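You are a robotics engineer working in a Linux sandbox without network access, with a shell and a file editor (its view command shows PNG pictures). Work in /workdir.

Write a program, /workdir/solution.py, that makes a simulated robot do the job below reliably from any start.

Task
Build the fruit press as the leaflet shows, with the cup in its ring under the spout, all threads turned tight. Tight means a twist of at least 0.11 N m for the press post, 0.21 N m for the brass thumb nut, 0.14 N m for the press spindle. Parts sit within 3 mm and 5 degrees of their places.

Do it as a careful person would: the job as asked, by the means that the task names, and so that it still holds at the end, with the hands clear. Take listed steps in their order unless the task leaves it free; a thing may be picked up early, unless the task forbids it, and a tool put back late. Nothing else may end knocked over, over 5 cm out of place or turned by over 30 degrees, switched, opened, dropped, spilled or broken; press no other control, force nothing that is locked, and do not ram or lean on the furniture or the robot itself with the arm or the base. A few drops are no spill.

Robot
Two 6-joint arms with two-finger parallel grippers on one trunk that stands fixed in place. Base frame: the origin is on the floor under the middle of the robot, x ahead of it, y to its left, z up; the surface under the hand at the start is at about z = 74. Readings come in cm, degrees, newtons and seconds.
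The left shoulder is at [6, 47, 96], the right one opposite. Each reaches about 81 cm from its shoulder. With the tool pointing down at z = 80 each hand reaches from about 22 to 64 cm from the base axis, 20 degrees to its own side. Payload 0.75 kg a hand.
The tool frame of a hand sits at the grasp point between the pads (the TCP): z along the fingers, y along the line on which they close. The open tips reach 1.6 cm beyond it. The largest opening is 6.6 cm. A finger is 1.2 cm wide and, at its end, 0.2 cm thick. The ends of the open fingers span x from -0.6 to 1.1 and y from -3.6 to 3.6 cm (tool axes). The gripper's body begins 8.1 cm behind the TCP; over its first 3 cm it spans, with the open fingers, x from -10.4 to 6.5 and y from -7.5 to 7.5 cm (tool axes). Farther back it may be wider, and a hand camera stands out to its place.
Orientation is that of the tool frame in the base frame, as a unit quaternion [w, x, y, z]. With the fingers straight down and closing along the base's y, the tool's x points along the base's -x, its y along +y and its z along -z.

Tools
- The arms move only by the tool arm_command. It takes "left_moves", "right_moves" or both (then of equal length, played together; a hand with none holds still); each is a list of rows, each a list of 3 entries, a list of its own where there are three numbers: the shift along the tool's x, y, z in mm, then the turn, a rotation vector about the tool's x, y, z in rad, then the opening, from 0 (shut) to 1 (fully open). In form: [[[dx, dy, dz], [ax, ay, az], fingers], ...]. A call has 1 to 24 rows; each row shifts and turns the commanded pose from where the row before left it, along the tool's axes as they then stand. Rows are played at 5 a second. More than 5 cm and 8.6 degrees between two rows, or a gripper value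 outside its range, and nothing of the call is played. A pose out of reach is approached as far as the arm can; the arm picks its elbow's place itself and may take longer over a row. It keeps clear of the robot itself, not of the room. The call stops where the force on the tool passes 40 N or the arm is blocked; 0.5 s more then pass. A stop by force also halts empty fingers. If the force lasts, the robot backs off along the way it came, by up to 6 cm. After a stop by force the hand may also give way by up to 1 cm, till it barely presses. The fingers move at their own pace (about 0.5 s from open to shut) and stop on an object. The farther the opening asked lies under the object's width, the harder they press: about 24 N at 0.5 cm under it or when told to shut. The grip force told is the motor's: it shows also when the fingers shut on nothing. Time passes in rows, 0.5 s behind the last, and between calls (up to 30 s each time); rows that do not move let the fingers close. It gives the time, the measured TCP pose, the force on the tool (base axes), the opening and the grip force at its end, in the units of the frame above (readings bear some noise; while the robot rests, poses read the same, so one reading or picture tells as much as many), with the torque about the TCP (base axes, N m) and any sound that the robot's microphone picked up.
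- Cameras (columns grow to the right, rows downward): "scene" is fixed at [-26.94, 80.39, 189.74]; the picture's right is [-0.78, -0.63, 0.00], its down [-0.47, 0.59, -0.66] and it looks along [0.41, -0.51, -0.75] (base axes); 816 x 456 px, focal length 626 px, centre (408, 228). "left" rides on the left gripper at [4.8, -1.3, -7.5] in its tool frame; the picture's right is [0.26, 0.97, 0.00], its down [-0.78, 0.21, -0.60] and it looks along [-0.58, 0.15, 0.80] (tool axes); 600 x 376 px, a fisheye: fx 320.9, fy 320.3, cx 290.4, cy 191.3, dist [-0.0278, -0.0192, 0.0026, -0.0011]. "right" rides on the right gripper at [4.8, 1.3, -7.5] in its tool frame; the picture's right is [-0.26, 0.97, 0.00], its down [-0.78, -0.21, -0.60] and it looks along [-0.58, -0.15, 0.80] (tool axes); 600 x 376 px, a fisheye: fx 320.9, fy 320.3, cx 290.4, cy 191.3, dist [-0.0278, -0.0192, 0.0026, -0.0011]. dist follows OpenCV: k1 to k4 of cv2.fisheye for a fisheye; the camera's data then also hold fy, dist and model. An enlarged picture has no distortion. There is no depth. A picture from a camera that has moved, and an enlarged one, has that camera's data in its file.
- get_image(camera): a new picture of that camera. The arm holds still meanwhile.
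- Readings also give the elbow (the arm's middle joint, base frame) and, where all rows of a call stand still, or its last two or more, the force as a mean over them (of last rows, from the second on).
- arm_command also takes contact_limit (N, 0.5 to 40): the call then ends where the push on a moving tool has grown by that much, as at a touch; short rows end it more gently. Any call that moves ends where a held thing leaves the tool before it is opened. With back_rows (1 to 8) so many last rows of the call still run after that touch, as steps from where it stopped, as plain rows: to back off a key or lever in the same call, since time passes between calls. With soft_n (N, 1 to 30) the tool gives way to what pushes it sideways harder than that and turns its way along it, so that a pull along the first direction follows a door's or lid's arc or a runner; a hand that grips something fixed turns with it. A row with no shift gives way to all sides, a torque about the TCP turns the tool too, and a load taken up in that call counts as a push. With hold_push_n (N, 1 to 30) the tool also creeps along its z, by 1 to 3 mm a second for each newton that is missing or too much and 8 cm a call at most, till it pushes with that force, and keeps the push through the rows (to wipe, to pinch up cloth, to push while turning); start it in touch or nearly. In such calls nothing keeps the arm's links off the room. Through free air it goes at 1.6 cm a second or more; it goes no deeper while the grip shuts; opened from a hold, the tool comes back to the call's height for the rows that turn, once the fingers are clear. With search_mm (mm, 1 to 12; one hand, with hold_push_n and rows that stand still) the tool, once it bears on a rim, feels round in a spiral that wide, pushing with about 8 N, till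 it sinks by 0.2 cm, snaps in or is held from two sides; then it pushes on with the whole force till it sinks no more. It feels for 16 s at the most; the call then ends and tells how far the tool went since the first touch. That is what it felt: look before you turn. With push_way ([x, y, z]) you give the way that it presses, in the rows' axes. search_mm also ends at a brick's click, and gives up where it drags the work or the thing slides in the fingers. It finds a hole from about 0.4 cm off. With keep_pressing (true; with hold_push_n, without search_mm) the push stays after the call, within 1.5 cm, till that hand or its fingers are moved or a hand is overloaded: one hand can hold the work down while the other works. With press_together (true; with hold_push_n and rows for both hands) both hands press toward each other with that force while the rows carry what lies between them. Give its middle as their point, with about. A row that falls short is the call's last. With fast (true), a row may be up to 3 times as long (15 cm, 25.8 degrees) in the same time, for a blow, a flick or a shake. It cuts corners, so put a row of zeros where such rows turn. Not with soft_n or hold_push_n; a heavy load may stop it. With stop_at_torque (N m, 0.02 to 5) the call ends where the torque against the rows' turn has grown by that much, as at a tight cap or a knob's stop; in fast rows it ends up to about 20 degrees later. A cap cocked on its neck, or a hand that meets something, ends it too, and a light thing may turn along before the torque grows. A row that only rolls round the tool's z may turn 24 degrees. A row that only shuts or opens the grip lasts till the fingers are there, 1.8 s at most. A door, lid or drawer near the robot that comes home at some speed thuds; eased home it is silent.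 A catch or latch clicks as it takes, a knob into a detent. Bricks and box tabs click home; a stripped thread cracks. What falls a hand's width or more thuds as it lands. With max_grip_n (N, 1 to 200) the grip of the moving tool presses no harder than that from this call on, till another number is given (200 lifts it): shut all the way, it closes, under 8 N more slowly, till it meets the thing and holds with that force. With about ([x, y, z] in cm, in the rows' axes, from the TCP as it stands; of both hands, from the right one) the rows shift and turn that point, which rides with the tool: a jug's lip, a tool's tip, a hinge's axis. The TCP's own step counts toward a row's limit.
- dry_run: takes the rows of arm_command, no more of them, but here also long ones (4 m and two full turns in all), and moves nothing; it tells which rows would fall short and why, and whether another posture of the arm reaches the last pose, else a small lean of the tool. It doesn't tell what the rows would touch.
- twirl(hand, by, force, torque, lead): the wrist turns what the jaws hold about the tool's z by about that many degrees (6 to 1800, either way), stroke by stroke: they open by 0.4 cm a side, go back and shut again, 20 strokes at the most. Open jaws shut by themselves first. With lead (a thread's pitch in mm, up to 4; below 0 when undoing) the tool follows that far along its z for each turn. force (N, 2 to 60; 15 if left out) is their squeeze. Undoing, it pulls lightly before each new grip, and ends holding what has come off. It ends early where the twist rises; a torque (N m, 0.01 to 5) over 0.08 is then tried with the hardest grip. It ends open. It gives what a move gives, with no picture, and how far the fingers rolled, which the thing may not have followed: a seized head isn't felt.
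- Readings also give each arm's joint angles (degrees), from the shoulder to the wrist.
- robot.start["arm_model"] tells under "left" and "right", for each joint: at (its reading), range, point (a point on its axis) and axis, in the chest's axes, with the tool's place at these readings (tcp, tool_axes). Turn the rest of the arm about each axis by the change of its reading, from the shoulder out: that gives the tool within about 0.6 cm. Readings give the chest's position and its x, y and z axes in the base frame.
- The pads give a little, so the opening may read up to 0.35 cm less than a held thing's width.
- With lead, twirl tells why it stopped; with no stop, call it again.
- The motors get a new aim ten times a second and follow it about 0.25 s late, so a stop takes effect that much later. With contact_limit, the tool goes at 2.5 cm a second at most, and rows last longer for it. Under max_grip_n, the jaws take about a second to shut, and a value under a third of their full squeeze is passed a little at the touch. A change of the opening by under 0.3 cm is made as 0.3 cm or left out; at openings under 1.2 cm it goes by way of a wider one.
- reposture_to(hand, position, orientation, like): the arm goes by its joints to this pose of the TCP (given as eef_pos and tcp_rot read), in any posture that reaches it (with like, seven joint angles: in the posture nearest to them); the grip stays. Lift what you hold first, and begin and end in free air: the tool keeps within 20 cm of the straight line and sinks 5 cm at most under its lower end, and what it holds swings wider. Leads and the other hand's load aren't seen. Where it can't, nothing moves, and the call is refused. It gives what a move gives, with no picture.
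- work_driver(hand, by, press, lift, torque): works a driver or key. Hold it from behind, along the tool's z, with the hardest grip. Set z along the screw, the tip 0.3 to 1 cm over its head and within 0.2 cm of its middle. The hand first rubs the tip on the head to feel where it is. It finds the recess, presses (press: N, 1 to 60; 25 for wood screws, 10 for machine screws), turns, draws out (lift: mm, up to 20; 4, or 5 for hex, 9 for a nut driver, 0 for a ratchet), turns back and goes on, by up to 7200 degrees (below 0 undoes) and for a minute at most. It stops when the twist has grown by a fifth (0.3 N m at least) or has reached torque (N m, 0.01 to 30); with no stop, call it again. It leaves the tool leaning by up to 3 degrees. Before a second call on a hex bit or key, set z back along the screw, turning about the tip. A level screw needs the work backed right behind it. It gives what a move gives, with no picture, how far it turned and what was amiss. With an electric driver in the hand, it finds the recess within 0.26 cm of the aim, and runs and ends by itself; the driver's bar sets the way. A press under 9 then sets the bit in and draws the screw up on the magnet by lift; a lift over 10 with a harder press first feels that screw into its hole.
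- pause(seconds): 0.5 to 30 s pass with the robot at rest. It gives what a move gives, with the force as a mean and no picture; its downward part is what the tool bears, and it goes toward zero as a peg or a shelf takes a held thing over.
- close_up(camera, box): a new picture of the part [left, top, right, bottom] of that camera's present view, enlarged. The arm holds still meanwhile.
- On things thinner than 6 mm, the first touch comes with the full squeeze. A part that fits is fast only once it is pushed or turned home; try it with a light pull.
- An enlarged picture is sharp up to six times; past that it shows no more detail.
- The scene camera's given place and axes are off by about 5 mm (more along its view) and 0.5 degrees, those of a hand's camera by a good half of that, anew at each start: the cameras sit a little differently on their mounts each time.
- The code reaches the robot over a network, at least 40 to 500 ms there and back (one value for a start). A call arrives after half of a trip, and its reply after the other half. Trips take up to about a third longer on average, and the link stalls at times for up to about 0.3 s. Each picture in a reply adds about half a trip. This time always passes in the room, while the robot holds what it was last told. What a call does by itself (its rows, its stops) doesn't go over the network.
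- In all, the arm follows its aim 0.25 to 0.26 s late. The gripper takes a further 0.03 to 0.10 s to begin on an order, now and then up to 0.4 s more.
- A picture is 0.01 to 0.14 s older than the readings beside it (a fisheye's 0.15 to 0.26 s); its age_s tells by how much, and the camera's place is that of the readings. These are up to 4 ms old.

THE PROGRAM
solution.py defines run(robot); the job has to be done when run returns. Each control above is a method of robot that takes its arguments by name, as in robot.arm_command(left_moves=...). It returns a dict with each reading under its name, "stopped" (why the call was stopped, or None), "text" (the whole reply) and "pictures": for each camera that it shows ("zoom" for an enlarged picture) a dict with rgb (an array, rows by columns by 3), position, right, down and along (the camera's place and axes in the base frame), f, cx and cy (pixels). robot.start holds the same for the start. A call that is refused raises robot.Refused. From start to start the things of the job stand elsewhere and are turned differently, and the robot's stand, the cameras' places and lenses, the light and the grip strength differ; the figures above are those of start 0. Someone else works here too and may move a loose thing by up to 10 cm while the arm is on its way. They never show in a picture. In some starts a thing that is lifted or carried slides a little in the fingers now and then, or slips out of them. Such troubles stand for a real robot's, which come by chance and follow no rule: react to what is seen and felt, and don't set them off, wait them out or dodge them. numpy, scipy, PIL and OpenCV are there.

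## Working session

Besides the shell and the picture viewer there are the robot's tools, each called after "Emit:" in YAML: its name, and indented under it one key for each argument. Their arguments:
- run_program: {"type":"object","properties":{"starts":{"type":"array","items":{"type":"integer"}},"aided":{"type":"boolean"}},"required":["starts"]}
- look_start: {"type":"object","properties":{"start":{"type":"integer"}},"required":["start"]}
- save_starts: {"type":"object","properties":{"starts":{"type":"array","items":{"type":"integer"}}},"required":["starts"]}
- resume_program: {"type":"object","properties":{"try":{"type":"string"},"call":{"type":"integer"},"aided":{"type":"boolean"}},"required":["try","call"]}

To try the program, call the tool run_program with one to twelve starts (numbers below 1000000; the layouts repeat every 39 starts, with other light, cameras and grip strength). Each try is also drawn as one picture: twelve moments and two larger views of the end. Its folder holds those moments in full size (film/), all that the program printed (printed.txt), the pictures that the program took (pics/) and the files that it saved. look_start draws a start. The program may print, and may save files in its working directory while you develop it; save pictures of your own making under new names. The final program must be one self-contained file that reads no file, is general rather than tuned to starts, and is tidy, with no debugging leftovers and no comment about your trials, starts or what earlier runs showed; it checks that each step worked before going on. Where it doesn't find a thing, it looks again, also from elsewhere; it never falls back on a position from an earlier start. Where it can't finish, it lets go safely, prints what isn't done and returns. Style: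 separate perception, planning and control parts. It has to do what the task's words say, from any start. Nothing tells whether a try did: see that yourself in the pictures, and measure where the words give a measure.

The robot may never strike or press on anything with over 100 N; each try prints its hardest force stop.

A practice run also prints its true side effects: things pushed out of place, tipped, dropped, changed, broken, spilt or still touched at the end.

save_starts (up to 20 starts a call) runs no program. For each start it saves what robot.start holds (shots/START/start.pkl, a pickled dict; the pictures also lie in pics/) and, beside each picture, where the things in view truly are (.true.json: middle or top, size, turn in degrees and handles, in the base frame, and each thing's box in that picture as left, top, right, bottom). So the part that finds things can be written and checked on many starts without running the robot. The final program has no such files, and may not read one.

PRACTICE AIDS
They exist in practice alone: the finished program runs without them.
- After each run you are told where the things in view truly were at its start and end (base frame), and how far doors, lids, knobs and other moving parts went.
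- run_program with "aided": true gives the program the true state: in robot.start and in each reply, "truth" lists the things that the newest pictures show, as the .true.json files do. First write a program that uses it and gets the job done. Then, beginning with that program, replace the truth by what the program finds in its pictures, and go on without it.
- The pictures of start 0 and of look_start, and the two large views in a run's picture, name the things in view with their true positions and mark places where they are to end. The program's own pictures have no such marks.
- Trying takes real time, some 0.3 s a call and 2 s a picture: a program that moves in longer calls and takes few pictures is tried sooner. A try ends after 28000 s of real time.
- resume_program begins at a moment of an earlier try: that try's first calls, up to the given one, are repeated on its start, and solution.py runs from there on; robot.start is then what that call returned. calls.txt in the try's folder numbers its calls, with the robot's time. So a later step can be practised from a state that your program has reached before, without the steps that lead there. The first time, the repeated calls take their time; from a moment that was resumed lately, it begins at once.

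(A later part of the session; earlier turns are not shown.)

Emit:
run_program:
  starts: [0,1,2,3,4,7,8,12,20,21,23,25]
  aided: true

```text
start 0: the program ran to its end; ended at 2497 s after 1028 calls; force stops 0; side effects: none; picture: runs/041_start0/film.png
truly, at the start (base frame, cm): oak stave middle [44.0, 48.4, 79.7], turned -76.0 degrees; oak stave middle [45.1, 44.3, 79.7], turned -76.0 degrees; oak stave middle [46.1, 40.3, 79.7], turned -76.0 degrees; oak stave middle [47.2, 36.2, 79.7], turned -76.0 degrees; oak stave middle [48.2, 32.1, 79.7], turned -76.0 degrees; oak stave middle [49.5, 49.8, 79.7], turned -76.0 degrees; oak stave middle [50.5, 45.7, 79.7], turned -76.0 degrees; oak stave middle [51.5, 41.7, 79.7], turned -76.0 degrees; oak stave middle [52.6, 37.6, 79.7], turned -76.0 degrees; oak stave middle [53.6, 33.5, 79.7], turned -76.0 degrees; basket hoop middle [51.3, -21.3, 74.8], turned 102.0 degrees; pressing ram middle [30.8, 37.5, 79.6], turned -67.0 degrees; press yoke middle [25.4, -22.2, 75.0], turned -88.0 degrees; enamel juice cup middle [33.9, 51.6, 75.7], turned -143.0 degrees; press post middle [33.6, -12.8, 83.7], turned -89.0 degrees; brass thumb nut middle [33.7, -17.7, 77.5], turned -89.0 degrees
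truly, at the end (base frame, cm): oak stave middle [37.6, 5.2, 84.6], turned -126.0 degrees; oak stave middle [44.5, 5.2, 84.6], turned 126.0 degrees; oak stave middle [46.6, 8.1, 84.6], turned 162.0 degrees; oak stave middle [46.6, 11.8, 84.6], turned -162.0 degrees; oak stave middle [44.5, 14.8, 84.6], turned 54.0 degrees; oak stave middle [41.0, 15.9, 84.6], turned 90.0 degrees; oak stave middle [37.6, 14.8, 84.6], turned 126.0 degrees; oak stave middle [35.4, 11.8, 84.6], turned 162.0 degrees; oak stave middle [35.4, 8.2, 84.6], turned 18.0 degrees; oak stave middle [41.0, 4.1, 84.6], turned 90.0 degrees; basket hoop middle [40.8, 10.0, 88.9], turned 179.0 degrees; pressing ram middle [41.1, 9.9, 85.3], turned -47.0 degrees; press yoke middle [41.0, 10.1, 93.2], turned -90.0 degrees; enamel juice cup middle [29.1, 9.6, 76.9], turned -12.0 degrees; press post middle [41.0, 20.8, 87.9], turned -39.0 degrees; brass thumb nut middle [41.0, 20.8, 94.6], turned -32.0 degrees
survey 168; s54 67; s18 49; s-18 44; s-54 57; s-90 38; s-126 38; s-162 48; s162 50; s126 44; s90 54; hoop 64; ram 47; leftpost 265; rightpost 320; yoke 59; leftnut 312; rightnut 287; spindle 357; cup 54; 
calls 1028 cpu 122

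start 1: the program ran to its end; ended at 2447 s after 1044 calls; force stops 0; side effects: none; picture: runs/041_start1/film.png
truly, at the start (base frame, cm): oak stave middle [52.5, 43.4, 79.7], turned -88.0 degrees; oak stave middle [52.7, 39.2, 79.7], turned -88.0 degrees; oak stave middle [52.9, 35.0, 79.7], turned -88.0 degrees; oak stave middle [53.1, 30.8, 79.7], turned -88.0 degrees; oak stave middle [53.3, 26.6, 79.7], turned -88.0 degrees; oak stave middle [58.1, 43.6, 79.7], turned -88.0 degrees; oak stave middle [58.3, 39.4, 79.7], turned -88.0 degrees; oak stave middle [58.5, 35.2, 79.7], turned -88.0 degrees; oak stave middle [58.7, 31.0, 79.7], turned -88.0 degrees; oak stave middle [58.9, 26.8, 79.7], turned -88.0 degrees; basket hoop middle [49.6, -24.5, 74.8], turned 5.0 degrees; pressing ram middle [38.6, 28.9, 79.6], turned -51.0 degrees; press yoke middle [28.9, -33.1, 75.0], turned -87.0 degrees; enamel juice cup middle [41.5, 41.6, 75.7], turned 64.0 degrees; press post middle [37.3, -14.6, 83.7], turned -91.0 degrees; brass thumb nut middle [37.2, -19.5, 77.5], turned -91.0 degrees
truly, at the end (base frame, cm): oak stave middle [40.4, 3.2, 84.6], turned -162.0 degrees; oak stave middle [42.6, 0.2, 84.6], turned -126.0 degrees; oak stave middle [49.5, 0.2, 84.6], turned 126.0 degrees; oak stave middle [51.6, 6.8, 84.6], turned -162.0 degrees; oak stave middle [49.5, 9.8, 84.6], turned -126.0 degrees; oak stave middle [46.1, 10.9, 84.6], turned 90.0 degrees; oak stave middle [42.6, 9.8, 84.6], turned 126.0 degrees; oak stave middle [40.4, 6.9, 84.6], turned 162.0 degrees; oak stave middle [46.0, -0.9, 84.6], turned -89.0 degrees; oak stave middle [51.6, 3.2, 84.6], turned 162.0 degrees; basket hoop middle [45.9, 5.1, 88.9],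 turned 0.0 degrees; pressing ram middle [46.1, 4.9, 85.3], turned -70.0 degrees; press yoke middle [46.1, 5.1, 93.2], turned -90.0 degrees; enamel juice cup middle [33.7, 5.0, 76.9], turned -76.0 degrees; press post middle [46.0, 15.8, 87.9], turned -155.0 degrees; brass thumb nut middle [46.0, 15.8, 94.6], turned 27.0 degrees
survey 160; s54 64; s18 33; s-18 49; s-54 52; s-90 43; s-126 53; s-162 43; s162 39; s126 45; s90 48; hoop 36; ram 51; leftpost 284; rightpost 321; yoke 48; leftnut 332; rightnut 342; spindle 322; cup 46; 
calls 1044 cpu 99

start 2: the program ran to its end; ended at 2400 s after 1035 calls; force stops 0; side effects: none; picture: runs/041_start2/film.png
truly, at the start (base frame, cm): oak stave middle [41.9, 44.4, 79.7], turned -83.0 degrees; oak stave middle [42.4, 40.2, 79.7], turned -83.0 degrees; oak stave middle [43.0, 36.1, 79.7], turned -83.0 degrees; oak stave middle [43.5, 31.9, 79.7], turned -83.0 degrees; oak stave middle [44.0, 27.7, 79.7], turned -83.0 degrees; oak stave middle [47.5, 45.1, 79.7], turned -83.0 degrees; oak stave middle [48.0, 40.9, 79.7], turned -83.0 degrees; oak stave middle [48.5, 36.8, 79.7], turned -83.0 degrees; oak stave middle [49.0, 32.6, 79.7], turned -83.0 degrees; oak stave middle [49.5, 28.4, 79.7], turned -83.0 degrees; basket hoop middle [51.6, -19.8, 74.8], turned 2.0 degrees; pressing ram middle [30.0, 25.2, 79.6], turned 8.0 degrees; press yoke middle [30.9, -23.2, 75.0], turned -90.0 degrees; enamel juice cup middle [61.0, 39.1, 75.7], turned -21.0 degrees; press post middle [38.2, -16.1, 83.7], turned -91.0 degrees; brass thumb nut middle [38.1, -21.0, 77.5], turned -91.0 degrees
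truly, at the end (base frame, cm): oak stave middle [42.6, 0.2, 84.6], turned -126.0 degrees; oak stave middle [46.0, -0.9, 84.6], turned 90.0 degrees; oak stave middle [49.5, 0.2, 84.6], turned -54.0 degrees; oak stave middle [51.6, 3.2, 84.6], turned 162.0 degrees; oak stave middle [49.5, 9.8, 84.6], turned 54.0 degrees; oak stave middle [46.0, 10.9, 84.6], turned 90.0 degrees; oak stave middle [42.6, 9.8, 84.6], turned 126.0 degrees; oak stave middle [40.4, 6.8, 84.6], turned 162.0 degrees; oak stave middle [40.4, 3.2, 84.6], turned -162.0 degrees; oak stave middle [51.6, 6.8, 84.6], turned 18.0 degrees; basket hoop middle [46.1, 4.9, 88.9], turned 0.0 degrees; pressing ram middle [46.1, 4.9, 85.3], turned -61.0 degrees; press yoke middle [46.0, 5.1, 93.2], turned 90.0 degrees; enamel juice cup middle [33.9, 4.9, 76.9], turned -100.0 degrees; press post middle [46.0, 15.8, 87.9], turned -30.0 degrees; brass thumb nut middle [46.0, 15.8, 94.6], turned -33.0 degrees
survey 138; s54 55; s18 44; s-18 41; s-54 37; s-90 44; s-126 36; s-162 38; s162 33; s126 43; s90 42;  STOP 284 held thing left tool; ; 
 FAIL hoop 284 Again: the hoop has left the fingers.
hoop 43; ram 56; leftpost 296; rightpost 287; yoke 52; leftnut 314; rightnut 340; spindle 312; cup 43; 
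calls 1035 cpu 112

start 3: the program ran to its end; ended at 2128 s after 1049 calls; force stops 0; side effects: none; picture: runs/041_start3/film.png
truly, at the start (base frame, cm): oak stave middle [40.7, 37.4, 79.7], turned -96.0 degrees; oak stave middle [40.3, 33.2, 79.7], turned -96.0 degrees; oak stave middle [39.8, 29.1, 79.7], turned -96.0 degrees; oak stave middle [39.4, 24.9, 79.7], turned -96.0 degrees; oak stave middle [38.9, 20.7, 79.7], turned -96.0 degrees; oak stave middle [46.3, 36.8, 79.7], turned -96.0 degrees; oak stave middle [45.8, 32.6, 79.7], turned -96.0 degrees; oak stave middle [45.4, 28.5, 79.7], turned -96.0 degrees; oak stave middle [45.0, 24.3, 79.7], turned -96.0 degrees; oak stave middle [44.5, 20.1, 79.7], turned -96.0 degrees; basket hoop middle [52.4, -24.1, 74.8], turned -161.0 degrees; pressing ram middle [28.3, 24.1, 79.6], turned -74.0 degrees; press yoke middle [24.7, -28.8, 75.0], turned 91.0 degrees; enamel juice cup middle [63.2, 15.0, 75.7], turned 57.0 degrees; press post middle [31.0, -19.7, 83.7], turned -88.0 degrees; brass thumb nut middle [31.2, -24.6, 77.5], turned -88.0 degrees
truly, at the end (base frame, cm): oak stave middle [37.5, -4.8, 84.6], turned 54.0 degrees; oak stave middle [41.0, -5.9, 84.6], turned -90.0 degrees; oak stave middle [46.6, -1.8, 84.6], turned 162.0 degrees; oak stave middle [44.5, -4.8, 84.6], turned -53.0 degrees; oak stave middle [44.5, 4.8, 84.6], turned -126.0 degrees; oak stave middle [41.0, 5.9, 84.6], turned 90.0 degrees; oak stave middle [37.5, 4.8, 84.6], turned 126.0 degrees; oak stave middle [35.4, 1.8, 84.6], turned -18.0 degrees; oak stave middle [35.4, -1.8, 84.6], turned -162.0 degrees; oak stave middle [46.7, 1.8, 84.6], turned 18.0 degrees; basket hoop middle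 [41.0, 0.2, 88.9], turned -180.0 degrees; pressing ram middle [41.1, 0.0, 85.3], turned 65.0 degrees; press yoke middle [41.1, 0.1, 93.2], turned 90.0 degrees; enamel juice cup middle [29.0, 0.1, 76.9], turned 106.0 degrees; press post middle [41.0, 10.8, 87.9], turned -94.0 degrees; brass thumb nut middle [41.0, -10.8, 94.6], turned 179.0 degrees
survey 128; s54 43; s18 34; s-18 31; s-54 29; s-90 35; s-126 36; s-162 38; s162 26; s126 34; s90 35; hoop 31; ram 40; leftpost 275; rightpost 262; yoke 35; leftnut 327; rightnut 325; spindle 253; cup 46; 
calls 1049 cpu 116

start 4: the program ran to its end; ended at 2204 s after 1034 calls; force stops 0; side effects: none; picture: runs/041_start4/film.png
truly, at the start (base frame, cm): oak stave middle [40.7, 35.2, 79.7], turned -89.0 degrees; oak stave middle [40.8, 31.0, 79.7], turned -89.0 degrees; oak stave middle [40.9, 26.8, 79.7], turned -89.0 degrees; oak stave middle [41.0, 22.6, 79.7], turned -89.0 degrees; oak stave middle [41.1, 18.4, 79.7], turned -89.0 degrees; oak stave middle [46.3, 35.3, 79.7], turned -89.0 degrees; oak stave middle [46.4, 31.1, 79.7], turned -89.0 degrees; oak stave middle [46.5, 26.9, 79.7], turned -89.0 degrees; oak stave middle [46.6, 22.7, 79.7], turned -89.0 degrees; oak stave middle [46.7, 18.5, 79.7], turned -89.0 degrees; basket hoop middle [51.3, -39.5, 74.8], turned -2.0 degrees; pressing ram middle [29.3, 22.6, 79.6], turned 177.0 degrees; press yoke middle [25.1, -32.8, 75.0], turned -89.0 degrees; enamel juice cup middle [28.9, 36.3, 75.7], turned 48.0 degrees; press post middle [37.4, -20.3, 83.7], turned -93.0 degrees; brass thumb nut middle [37.2, -25.2, 77.5], turned -93.0 degrees
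truly, at the end (base frame, cm): oak stave middle [37.5, -4.8, 84.6], turned -126.0 degrees; oak stave middle [44.5, -4.8, 84.6], turned 126.0 degrees; oak stave middle [46.6, -1.8, 84.6], turned 162.0 degrees; oak stave middle [46.6, 1.8, 84.6], turned -162.0 degrees; oak stave middle [44.5, 4.8, 84.6], turned -126.0 degrees; oak stave middle [41.1, 5.9, 84.6], turned 90.0 degrees; oak stave middle [37.6, 4.8, 84.6], turned 126.0 degrees; oak stave middle [35.4, 1.9, 84.6], turned -18.0 degrees; oak stave middle [35.4, -1.8, 84.6], turned -162.0 degrees; oak stave middle [41.0, -5.9, 84.6], turned -90.0 degrees; basket hoop middle [41.0, -0.1, 88.9], turned 0.0 degrees; pressing ram middle [41.1, -0.2, 85.3], turned -42.0 degrees; press yoke middle [41.1, 0.1, 93.2], turned -90.0 degrees; enamel juice cup middle [28.8, -0.2, 76.9], turned 139.0 degrees; press post middle [41.0, -10.8, 87.9], turned -180.0 degrees; brass thumb nut middle [41.0, 10.8, 94.6], turned -137.0 degrees
survey 135; s54 41; s18 33; s-18 35; s-54 43; s-90 35; s-126 33; s-162 31; s162 37; s126 33; s90 45; hoop 34; 
 FAIL ram 294 Again: the ram has to be found again: it is no longer where it was.
ram 52; leftpost 270; rightpost 258; yoke 44; leftnut 285; rightnut 341; spindle 285; cup 49; 
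calls 1034 cpu 114

start 7: the program ran to its end; ended at 2578 s after 1130 calls; force stops 0; side effects: none; picture: runs/041_start7/film.png
truly, at the start (base frame, cm): oak stave middle [38.5, 37.2, 79.7], turned -77.0 degrees; oak stave middle [39.4, 33.1, 79.7], turned -77.0 degrees; oak stave middle [40.4, 29.1, 79.7], turned -77.0 degrees; oak stave middle [41.4, 25.0, 79.7], turned -77.0 degrees; oak stave middle [42.3, 20.9, 79.7], turned -77.0 degrees; oak stave middle [43.9, 38.5, 79.7], turned -77.0 degrees; oak stave middle [44.9, 34.4, 79.7], turned -77.0 degrees; oak stave middle [45.9, 30.3, 79.7], turned -77.0 degrees; oak stave middle [46.8, 26.2, 79.7], turned -77.0 degrees; oak stave middle [47.8, 22.1, 79.7], turned -77.0 degrees; basket hoop middle [48.9, -23.2, 74.8], turned 61.0 degrees; pressing ram middle [27.1, 22.3, 79.6], turned -93.0 degrees; press yoke middle [25.0, -27.5, 75.0], turned -88.0 degrees; enamel juice cup middle [29.9, 45.4, 75.7], turned -17.0 degrees; press post middle [33.3, -17.2, 83.7], turned -93.0 degrees; brass thumb nut middle [33.0, -22.1, 77.5], turned -93.0 degrees
truly, at the end (base frame, cm): oak stave middle [41.0, -5.9, 84.6], turned -90.0 degrees; oak stave middle [44.5, -4.8, 84.6], turned 126.0 degrees; oak stave middle [46.6, -1.8, 84.6], turned 162.0 degrees; oak stave middle [46.6, 1.8, 84.6], turned -162.0 degrees; oak stave middle [44.5, 4.7, 84.6], turned -126.0 degrees; oak stave middle [41.0, 5.9, 84.6], turned -90.0 degrees; oak stave middle [37.5, 4.8, 84.6], turned -54.0 degrees; oak stave middle [35.4, 1.9, 84.6], turned 162.0 degrees; oak stave middle [35.4, -1.8, 84.6], turned -162.0 degrees; oak stave middle [37.6, -4.8, 84.6], turned -126.0 degrees; basket hoop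 middle [40.9, -0.1, 88.9], turned 0.0 degrees; pressing ram middle [40.9, -0.2, 85.3], turned 66.0 degrees; press yoke middle [41.0, 0.1, 93.2], turned -90.0 degrees; enamel juice cup middle [28.7, -0.2, 76.9], turned 179.0 degrees; press post middle [41.0, 10.8, 87.9], turned -117.0 degrees; brass thumb nut middle [41.0, -10.8, 94.6], turned 60.0 degrees
survey 153; s54 86; s18 57; s-18 36; s-54 50; s-90 45; s-126 40; s-162 51; s162 40; s126 51; s90 29; hoop 37; ram 52; leftpost 311; rightpost 304; yoke 41; leftnut 374; rightnut 362; 
 FAIL spindle 913 Again: no free way for the left arm.

 FAIL spindle 916 Again: no free way for the left arm.
spindle 289; 
 FAIL cup 1095 Again: the cup has to be found again: the fingers missed it.
cup 51; 
calls 1130 cpu 110

start 8: the program ran to its end; ended at 2286 s after 1075 calls; force stops 0; side effects: none; picture: runs/041_start8/film.png
truly, at the start (base frame, cm): oak stave middle [60.8, 41.1, 79.7], turned -105.0 degrees; oak stave middle [59.7, 37.1, 79.7], turned -105.0 degrees; oak stave middle [58.6, 33.0, 79.7], turned -105.0 degrees; oak stave middle [57.5, 29.0, 79.7], turned -105.0 degrees; oak stave middle [56.3, 24.9, 79.7], turned -105.0 degrees; oak stave middle [66.2, 39.6, 79.7], turned -105.0 degrees; oak stave middle [65.1, 35.6, 79.7], turned -105.0 degrees; oak stave middle [64.0, 31.5, 79.7], turned -105.0 degrees; oak stave middle [62.9, 27.5, 79.7], turned -105.0 degrees; oak stave middle [61.7, 23.4, 79.7], turned -105.0 degrees; basket hoop middle [61.6, -30.9, 74.8], turned -92.0 degrees; pressing ram middle [41.3, 26.2, 79.6], turned -95.0 degrees; press yoke middle [36.6, -26.1, 75.0], turned -84.0 degrees; enamel juice cup middle [36.3, 41.1, 75.7], turned 119.0 degrees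; press post middle [46.0, -13.3, 83.7], turned -91.0 degrees; brass thumb nut middle [45.9, -18.2, 77.5], turned -91.0 degrees
truly, at the end (base frame, cm): oak stave middle [56.6, 6.8, 84.6], turned -162.0 degrees; oak stave middle [47.6, 0.2, 84.6], turned -126.0 degrees; oak stave middle [56.6, 3.2, 84.6], turned -18.0 degrees; oak stave middle [51.0, -1.0, 84.6], turned -90.0 degrees; oak stave middle [51.0, 10.9, 84.6], turned -90.0 degrees; oak stave middle [47.5, 9.8, 84.6], turned -54.0 degrees; oak stave middle [45.3, 6.9, 84.6], turned 162.0 degrees; oak stave middle [45.4, 3.1, 84.6], turned -162.0 degrees; basket hoop middle [50.8, 5.0, 88.9], turned -1.0 degrees; pressing ram middle [51.1, 4.8, 85.3], turned -65.0 degrees; press yoke middle [50.9, 5.1, 93.2], turned 90.0 degrees; enamel juice cup middle [38.8, 5.1, 76.9], turned 99.0 degrees; press post middle [51.0, 15.8, 87.9], turned -30.0 degrees; brass thumb nut middle [51.0, 15.8, 94.6], turned -3.0 degrees; press post middle [51.0, -5.8, 87.9], turned -89.0 degrees; brass thumb nut middle [51.0, -5.8, 94.6], turned 39.0 degrees
survey 149; s54 62; s18 36; s-18 31; s-54 44; s-90 54; s-126 38; s-162 32; s162 32; s126 29; s90 34; hoop 48; ram 82; leftpost 266; rightpost 246; yoke 84; leftnut 297; rightnut 323; spindle 315; cup 40; 
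calls 1075 cpu 102

start 12: the program ran to its end; ended at 2065 s after 964 calls; force stops 0; side effects: none; picture: runs/041_start12/film.png
truly, at the start (base frame, cm): oak stave middle [50.8, 46.6, 79.7], turned -74.0 degrees; oak stave middle [52.0, 42.6, 79.7], turned -74.0 degrees; oak stave middle [53.2, 38.6, 79.7], turned -74.0 degrees; oak stave middle [54.4, 34.5, 79.7], turned -74.0 degrees; oak stave middle [55.6, 30.5, 79.7], turned -74.0 degrees; oak stave middle [56.2, 48.2, 79.7], turned -74.0 degrees; oak stave middle [57.4, 44.2, 79.7], turned -74.0 degrees; oak stave middle [58.6, 40.1, 79.7], turned -74.0 degrees; oak stave middle [59.8, 36.1, 79.7], turned -74.0 degrees; oak stave middle [60.9, 32.1, 79.7], turned -74.0 degrees; basket hoop middle [51.0, -20.3, 74.8], turned -16.0 degrees; pressing ram middle [37.9, 35.0, 79.6], turned -8.0 degrees; press yoke middle [26.8, -27.6, 75.0], turned 91.0 degrees; enamel juice cup middle [36.7, 53.7, 75.7], turned 80.0 degrees; press post middle [35.0, -8.9, 83.7], turned -88.0 degrees; brass thumb nut middle [35.1, -13.7, 77.5], turned -88.0 degrees
truly, at the end (base frame, cm): oak stave middle [46.0, 4.2, 84.6], turned 90.0 degrees; oak stave middle [49.5, 5.2, 84.6], turned -54.0 degrees; oak stave middle [51.5, 11.8, 84.6], turned 18.0 degrees; oak stave middle [49.5, 14.8, 84.6], turned 54.0 degrees; oak stave middle [46.0, 15.9, 84.6], turned 90.0 degrees; oak stave middle [42.6, 14.8, 84.6], turned 125.0 degrees; oak stave middle [40.4, 11.8, 84.6], turned -18.0 degrees; oak stave middle [42.6, 5.2, 84.6], turned 54.0 degrees; oak stave middle [40.4, 8.2, 84.6], turned 18.0 degrees; basket hoop middle [45.8, 10.1, 88.9], turned -1.0 degrees; pressing ram middle [46.2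, 9.9, 85.3], turned -47.0 degrees; press yoke middle [46.0, 10.1, 93.2], turned 90.0 degrees; enamel juice cup middle [36.7, 53.7, 75.7], turned 80.0 degrees; press post middle [46.0, 20.8, 87.9], turned -30.0 degrees; brass thumb nut middle [46.0, 20.8, 94.6], turned -31.0 degrees; press post middle [46.0, -0.8, 87.9], turned -120.0 degrees
survey 130; s54 64; s18 33; s-18 35; s-54 28; s-90 32; s-126 31; s-162 30; s162 34; s126 32; s90 47; hoop 28; ram 43; leftpost 272; rightpost 298; 
 FAIL yoke 587 Again: the yoke has to be found again: it is no longer where it was.
yoke 50; leftnut 287; rightnut 315;  HEARD 891 thud, thud;  HEARD 892 thud, thud; 
 FAIL spindle 902 Again: the spindle has to be found again: it is not seen in its place.

 FAIL spindle 937 Again: no hand can grip the spindle.

 FAIL spindle 941 Again: no hand can grip the spindle.

 FAIL spindle 945 Again: the spindle has to be found again: it no longer lies where it did.

 FAIL spindle 956 Again: no hand can grip the spindle.

 FAIL spindle 960 Not done, since no hand can grip the spindle: spindle, cup.

calls 964 cpu 134

start 20: the program ran to its end; ended at 2268 s after 1058 calls; force stops 0; side effects: none; picture: runs/041_start20/film.png
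truly, at the start (base frame, cm): oak stave middle [48.5, 42.3, 79.7], turned -93.0 degrees; oak stave middle [48.3, 38.1, 79.7], turned -93.0 degrees; oak stave middle [48.1, 33.9, 79.7], turned -93.0 degrees; oak stave middle [47.8, 29.7, 79.7], turned -93.0 degrees; oak stave middle [47.6, 25.5, 79.7], turned -93.0 degrees; oak stave middle [54.1, 42.0, 79.7], turned -93.0 degrees; oak stave middle [53.9, 37.8, 79.7], turned -93.0 degrees; oak stave middle [53.7, 33.6, 79.7], turned -93.0 degrees; oak stave middle [53.4, 29.4, 79.7], turned -93.0 degrees; oak stave middle [53.2, 25.2, 79.7], turned -93.0 degrees; basket hoop middle [56.7, -23.3, 74.8], turned -91.0 degrees; pressing ram middle [33.5, 27.4, 79.6], turned -71.0 degrees; press yoke middle [28.6, -24.2, 75.0], turned 93.0 degrees; enamel juice cup middle [37.9, 43.6, 75.7], turned -144.0 degrees; press post middle [36.6, -12.7, 83.7], turned -85.0 degrees; brass thumb nut middle [37.0, -17.6, 77.5], turned -85.0 degrees
truly, at the end (base frame, cm): oak stave middle [40.4, 3.1, 84.6], turned -162.0 degrees; oak stave middle [42.5, 0.2, 84.6], turned -126.0 degrees; oak stave middle [49.5, 0.2, 84.6], turned 126.0 degrees; oak stave middle [51.6, 6.8, 84.6], turned -162.0 degrees; oak stave middle [49.4, 9.8, 84.6], turned -126.0 degrees; oak stave middle [46.0, 10.9, 84.6], turned 90.0 degrees; oak stave middle [42.5, 9.8, 84.6], turned -54.0 degrees; oak stave middle [40.4, 6.9, 84.6], turned 162.0 degrees; oak stave middle [46.0, -0.9, 84.6], turned -90.0 degrees; oak stave middle [51.6, 3.2, 84.6], turned 162.0 degrees; basket hoop middle [45.9, 5.0, 88.9], turned 0.0 degrees; pressing ram middle [45.9, 4.9, 85.3], turned 170.0 degrees; press yoke middle [46.0, 5.0, 93.2], turned -90.0 degrees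; enamel juice cup middle [33.8, 4.9, 76.9], turned 65.0 degrees; press post middle [46.0, 15.8, 87.9], turned -20.0 degrees; brass thumb nut middle [46.0, 15.8, 94.6], turned 6.0 degrees
survey 142; s54 60; s18 30; s-18 40; s-54 42; s-90 47; s-126 37; s-162 41; s162 30; s126 32; s90 39; hoop 48; ram 52; leftpost 278; rightpost 248; yoke 60; leftnut 351; rightnut 332; spindle 282; cup 42; 
calls 1058 cpu 98

start 21: the program ran to its end; ended at 2564 s after 1184 calls; force stops 0; side effects: none; picture: runs/041_start21/film.png
truly, at the start (base frame, cm): oak stave middle [50.2, 41.4, 79.7], turned -90.0 degrees; oak stave middle [50.2, 37.2, 79.7], turned -90.0 degrees; oak stave middle [50.2, 33.0, 79.7], turned -90.0 degrees; oak stave middle [50.2, 28.8, 79.7], turned -90.0 degrees; oak stave middle [50.2, 24.6, 79.7], turned -90.0 degrees; oak stave middle [55.8, 41.4, 79.7], turned -90.0 degrees; oak stave middle [55.8, 37.2, 79.7], turned -90.0 degrees; oak stave middle [55.8, 33.0, 79.7], turned -90.0 degrees; oak stave middle [55.8, 28.8, 79.7], turned -90.0 degrees; oak stave middle [55.8, 24.6, 79.7], turned -90.0 degrees; basket hoop middle [59.2, -20.5, 74.8], turned 14.0 degrees; pressing ram middle [72.6, 34.1, 79.6], turned -56.0 degrees; press yoke middle [34.2, -24.7, 75.0], turned -89.0 degrees; enamel juice cup middle [40.3, 45.3, 75.7], turned -89.0 degrees; press post middle [43.8, -12.7, 83.7], turned -88.0 degrees; brass thumb nut middle [44.0, -17.6, 77.5], turned -88.0 degrees
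truly, at the end (base frame, cm): oak stave middle [47.6, 0.2, 84.6], turned -126.0 degrees; oak stave middle [54.4, 0.3, 84.6], turned 126.0 degrees; oak stave middle [56.6, 3.2, 84.6], turned 162.0 degrees; oak stave middle [56.6, 6.8, 84.6], turned -162.0 degrees; oak stave middle [54.5, 9.8, 84.6], turned -126.0 degrees; oak stave middle [45.4, 6.8, 84.6], turned -18.0 degrees; oak stave middle [45.4, 3.2, 84.6], turned 18.0 degrees; oak stave middle [51.0, 10.9, 84.6], turned -90.0 degrees; oak stave middle [47.5, 9.7, 84.6], turned -54.0 degrees; oak stave middle [51.0, -0.9, 84.6], turned -90.0 degrees; basket hoop middle [50.9, 5.2, 88.9], turned 0.0 degrees; pressing ram middle [51.0, 4.8, 85.3], turned -126.0 degrees; press yoke middle [51.1, 5.1, 93.2], turned -90.0 degrees; enamel juice cup middle [38.9, 4.8, 76.9], turned 21.0 degrees; press post middle [51.0, 15.8, 87.9], turned -30.0 degrees; brass thumb nut middle [51.0, 15.8, 94.6], turned -84.0 degrees
survey 141; s54 61; s18 55; s-18 36; s-54 57; s-90 38; s-126 41; s-162 37; s162 39; s126 33; s90 27; hoop 32; 
 FAIL ram 313 Again: the ram has to be found again: it is no longer where it was.
ram 43; leftpost 306; rightpost 320; 
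 FAIL yoke 613 Again: the yoke has to be found again: it is no longer where it was.

 FAIL yoke 622 Again: the yoke has to be found again: it is no longer where it was.

 FAIL yoke 631 Again: the yoke has to be found again: it is no longer where it was.
yoke 59; leftnut 389; rightnut 398; spindle 294; cup 50; 
calls 1184 cpu 111

start 23: the program ran to its end; ended at 2277 s after 1172 calls; force stops 0; side effects: none; picture: runs/041_start23/film.png
truly, at the start (base frame, cm): oak stave middle [53.6, 41.9, 79.7], turned -99.0 degrees; oak stave middle [53.0, 37.8, 79.7], turned -99.0 degrees; oak stave middle [52.3, 33.6, 79.7], turned -99.0 degrees; oak stave middle [51.6, 29.5, 79.7], turned -99.0 degrees; oak stave middle [50.9, 25.3, 79.7], turned -99.0 degrees; oak stave middle [59.2, 41.0, 79.7], turned -99.0 degrees; oak stave middle [58.5, 36.9, 79.7], turned -99.0 degrees; oak stave middle [57.8, 32.7, 79.7], turned -99.0 degrees; oak stave middle [57.1, 28.6, 79.7], turned -99.0 degrees; oak stave middle [56.5, 24.4, 79.7], turned -99.0 degrees; basket hoop middle [56.4, -28.4, 74.8], turned -36.0 degrees; pressing ram middle [37.7, 30.0, 79.6], turned -80.0 degrees; press yoke middle [30.6, -24.9, 75.0], turned -89.0 degrees; enamel juice cup middle [36.4, 42.1, 75.7], turned -166.0 degrees; press post middle [38.3, -14.4, 83.7], turned -88.0 degrees; brass thumb nut middle [38.5, -19.3, 77.5], turned -88.0 degrees
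truly, at the end (base frame, cm): oak stave middle [40.3, 3.2, 84.6], turned -162.0 degrees; oak stave middle [42.5, 0.2, 84.6], turned -126.0 degrees; oak stave middle [49.4, 0.2, 84.6], turned -54.0 degrees; oak stave middle [51.6, 6.8, 84.6], turned -162.0 degrees; oak stave middle [49.5, 9.7, 84.6], turned -126.0 degrees; oak stave middle [46.0, 10.9, 84.6], turned 90.0 degrees; oak stave middle [42.5, 9.8, 84.6], turned 126.0 degrees; oak stave middle [40.4, 6.8, 84.6], turned -18.0 degrees; oak stave middle [46.0, -0.9, 84.6], turned -90.0 degrees; oak stave middle [51.6, 3.2, 84.6], turned 162.0 degrees; basket hoop middle [45.9, 5.1, 88.9], turned 0.0 degrees; pressing ram middle [46.1, 4.8, 85.3], turned -12.0 degrees; press yoke middle [46.0, 5.1, 93.2], turned -90.0 degrees; enamel juice cup middle [33.6, 4.9, 76.9], turned 23.0 degrees; press post middle [46.0, 15.8, 87.9], turned 171.0 degrees; brass thumb nut middle [46.0, 15.8, 94.6], turned 12.0 degrees
survey 135; s54 58; s18 27; s-18 41; s-54 32; s-90 40; s-126 34; s-162 36; s162 35; s126 36; s90 34; hoop 29; 
 FAIL ram 315 Again: the ram has to be found again: it is no longer where it was.
ram 44; leftpost 278; 
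 FAIL rightpost 474 Again: the post 2 has left the fingers.
rightpost 284; yoke 44;  STOP 647 held thing left tool; ; 
 FAIL leftnut 647 Again: the nut 1 has left the fingers.
leftnut 360; rightnut 326; spindle 247; cup 60; 
calls 1172 cpu 110

start 25: the program ran to its end; ended at 2258 s after 1072 calls; force stops 0; side effects: none; picture: runs/041_start25/film.png
truly, at the start (base frame, cm): oak stave middle [60.8, 45.8, 79.7], turned -125.0 degrees; oak stave middle [58.4, 42.3, 79.7], turned -125.0 degrees; oak stave middle [56.0, 38.8, 79.7], turned -125.0 degrees; oak stave middle [53.6, 35.4, 79.7], turned -125.0 degrees; oak stave middle [51.2, 31.9, 79.7], turned -125.0 degrees; oak stave middle [65.4, 42.6, 79.7], turned -125.0 degrees; oak stave middle [63.0, 39.1, 79.7], turned -125.0 degrees; oak stave middle [60.6, 35.7, 79.7], turned -125.0 degrees; oak stave middle [58.2, 32.2, 79.7], turned -125.0 degrees; oak stave middle [55.8, 28.7, 79.7], turned -125.0 degrees; basket hoop middle [58.0, -14.0, 74.8], turned 17.0 degrees; pressing ram middle [32.9, 46.5, 79.6], turned -103.0 degrees; press yoke middle [32.6, -21.9, 75.0], turned -89.0 degrees; enamel juice cup middle [56.6, 55.7, 75.7], turned 153.0 degrees; press post middle [38.8, -9.9, 83.7], turned -89.0 degrees; brass thumb nut middle [38.9, -14.8, 77.5], turned -89.0 degrees
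truly, at the end (base frame, cm): oak stave middle [46.0, 4.1, 84.6], turned -90.0 degrees; oak stave middle [49.5, 5.2, 84.6], turned 126.0 degrees; oak stave middle [51.6, 8.2, 84.6], turned 162.0 degrees; oak stave middle [51.7, 11.8, 84.6], turned -162.0 degrees; oak stave middle [49.4, 14.8, 84.6], turned -126.0 degrees; oak stave middle [46.1, 15.9, 84.6], turned 90.0 degrees; oak stave middle [42.6, 14.7, 84.6], turned 126.0 degrees; oak stave middle [40.4, 11.8, 84.6], turned 162.0 degrees; oak stave middle [40.4, 8.1, 84.6], turned -162.0 degrees; oak stave middle [42.6, 5.2, 84.6], turned -126.0 degrees; basket hoop middle [46.1, 9.9, 88.9], turned -1.0 degrees; pressing ram middle [46.2, 10.0, 85.3], turned 89.0 degrees; press yoke middle [46.1, 9.9, 93.2], turned -90.0 degrees; enamel juice cup middle [33.6, 10.1, 76.9], turned -77.0 degrees; press post middle [46.0, 20.8, 87.9], turned -10.0 degrees; brass thumb nut middle [46.0, 20.8, 94.6], turned -33.0 degrees
survey 140; s54 59; s18 29; s-18 31; s-54 40; s-90 37; s-126 33; s-162 39; s162 31; s126 48; s90 41; hoop 29; ram 54; leftpost 300; rightpost 278; yoke 91; leftnut 286; rightnut 334; spindle 273; cup 50; 
calls 1072 cpu 102
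```

```bash
cd /workdir; awk -F'[][]' '$2>=868 && $2<=903' runs/041_start12/notes.txt | grep -v "^\[[0-9]*\] anchor" | cut -c1-200; echo; awk -F'[][]' '$2>=995' runs/041_start0/notes.txt | cut -c1-180
```

```text
[870] measure spindle left support=0.63 seen=166 err=[-0.19  0.75 -0.06  6.    1.84 -0.25]
[870] measure spindle right support=0.63 seen=166 err=[-0.19  0.75 -0.06  6.    1.84 -0.25]
[873] approach 0 off=0.08 miss=[0.01 0.08 0.47] force=[-0.3  0.1 -0.5]
[874] pushed goal=0.17 lag=0.47 at=[ 0.11 -0.11  0.01 -0.9  -0.28  0.26] force=[2.9 3.5 0.2]
[874] led in at=[ 0.11 -0.11  0.01 -0.9  -0.28  0.26] force=[2.9 3.5 0.2] torque=[-0.18  0.07 -0.03]
[878] side view merit=1.08 stay=False sight=[-20.95   7.11   9.68] across=0.91
[881] measure spindle left support=0.69 seen=191 err=[ 0.02  0.03  0.    0.17 -0.    0.11]
[881] measure spindle right support=0.69 seen=191 err=[ 0.02  0.03  0.    0.17 -0.    0.11]
[881] placed spindle off=[ 0.02  0.03  0.    0.17 -0.    0.11] at=[-0.03 -0.   19.26] yaw=135.62
[881] crank Crank(merit=np.float64(-27.0), hand='left', bearing=-43.33674999927308, tilt=15, swing=0, first=226.66325000072692, span=215) 
[887] push angle=29 lag=0.42 up=-0.07 F=4.32 radius=3.35
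[888] push angle=59 lag=0.56 up=-0.11 F=0.35 radius=3.26
[889] push angle=87 lag=2.31 up=-0.01 F=-1.87 radius=3.28
[890] push angle=119 lag=0.72 up=0.04 F=3.72 radius=3.26
[891] push angle=149 lag=0.29 up=0.03 F=3.66 radius=3.31
[892] push angle=179 lag=0.86 up=0.04 F=4.65 radius=3.35
[893] push angle=209 lag=0.59 up=0.08 F=2.98 radius=3.31
[894] push angle=215 lag=-0.10 up=-0.01 F=2.69 radius=3.35
[896] side view merit=4.94 stay=False sight=[ -5.74 -20.87  10.72] across=0.79
[899] measure spindle left support=0.18 seen=182 err=[ 0.04  0.    0.06 -0.27 -0.6  16.2 ]
[899] measure spindle right support=0.18 seen=182 err=[ 0.04  0.    0.06 -0.27 -0.6  16.2 ]
[899] side view merit=-4.20 stay=False sight=[-16.5  -24.45  12.91] across=0.90
[902] measure spindle left support=0.17 seen=187 err=[ 0.01 -0.01 -0.07  0.05  0.07 -3.52]
[902] measure spindle right support=0.17 seen=187 err=[ 0.01 -0.01 -0.07  0.05  0.07 -3.52]
[902] trouble the spindle has to be found again: it is not seen in its place 

[997] side view merit=14.36 stay=True sight=[ -4.63 -20.92  11.23] across=0.74
[998] anchor left support=0.52 seen=699 err=[ 0.03 -0.03 -0.   -0.05 -0.09 -0.17]
[999] anchor right support=0.61 seen=359 err=[ 0.02  0.05  0.02 -0.    0.19 -0.27]
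[999] measure spindle left support=0.59 seen=148 err=[ 0.02  0.   -0.    0.1  -0.25  3.06]
[999] measure spindle right support=0.59 seen=148 err=[ 0.02  0.   -0.    0.1  -0.25  3.06]
[999] placed spindle off=[ 0.02  0.   -0.    0.1  -0.25  3.06] at=[ 0.01  0.04 16.93] yaw=1.62
[999] DONE spindle 
[999] pick cup left cost=0.04 gap=0.55 width=5.45 at=[0.  0.  2.5] tilt=9.82
[1001] locate cup support=0.90 colour=0.67 seen=97 err=[-0.06 -0.04  0.2  -0.19 -0.01 -0.  ]
[1003] approach 0 off=0.37 miss=[-0.14 -0.25 -0.23] force=[0.6 0.7 1.3]
[1004] approach 1 off=0.16 miss=[-0.11 -0.1  -0.06] force=[0.6 0.3 1.5]
[1005] closed cup width=5.45 wanted=5.45 error=[ 0.12  0.07  0.08  0.05  0.21 -0.21] grip=23.80
[1006] lifted rise=[-0.11 -0.26  2.6 ] force=[-1.   0.3 -3.5]
[1006] seat cup cost=0.02 seat=0
[1006] side view merit=9.59 stay=False sight=[ -0.79 -28.04  15.81] across=0.81
[1011] anchor left support=0.81 seen=39 err=[-0.    0.03 -0.    0.09  0.02  0.08]
[1012] anchor right support=0.81 seen=149 err=[ 0.01 -0.03 -0.05  0.05  0.09 -0.06]
[1012] measure cup left support=0.58 seen=153 err=[-0.06  0.05 -0.1   0.45  0.9  -0.01]
[1012] measure cup right support=0.58 seen=153 err=[-0.06  0.05 -0.1   0.45  0.9  -0.01]
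[1015] approach 0 off=0.55 miss=[-0.07 -0.54  0.27] force=[-2.2  2.5  3.1]
[1016] approach 1 off=0.33 miss=[ 0.12 -0.31  0.26] force=[-1.8  3.2  3.3]
[1017] approach 2 off=0.12 miss=[ 0.1  -0.06  0.24] force=[-2.5  3.2  3.3]
[1017] slid at=[ 0.1  -0.06  0.14 -0.19  0.12  0.13] force=[-2.5  3.2  3.3]
[1021] side view merit=20.09 stay=True sight=[ -3.92 -28.09  17.1 ] across=0.76
[1022] anchor left support=0.38 seen=110 err=[ 0.01 -0.01  0.01  0.02  0.03 -0.06]
[1023] anchor right support=0.48 seen=294 err=[ 0.03  0.03 -0.06 -0.08  0.09 -0.02]
[1023] measure cup left support=0.48 seen=209 err=[ 0.19 -0.15  0.13  3.68  2.66 -0.  ]
[1023] measure cup right support=0.48 seen=209 err=[ 0.19 -0.15  0.13  3.68  2.66 -0.  ]
[1023] placed cup off=[ 0.19 -0.15  0.13  3.68  2.66 -0.  ] at=[-12.01  -0.15   1.33] yaw=0.09
[1023] DONE cup 
```

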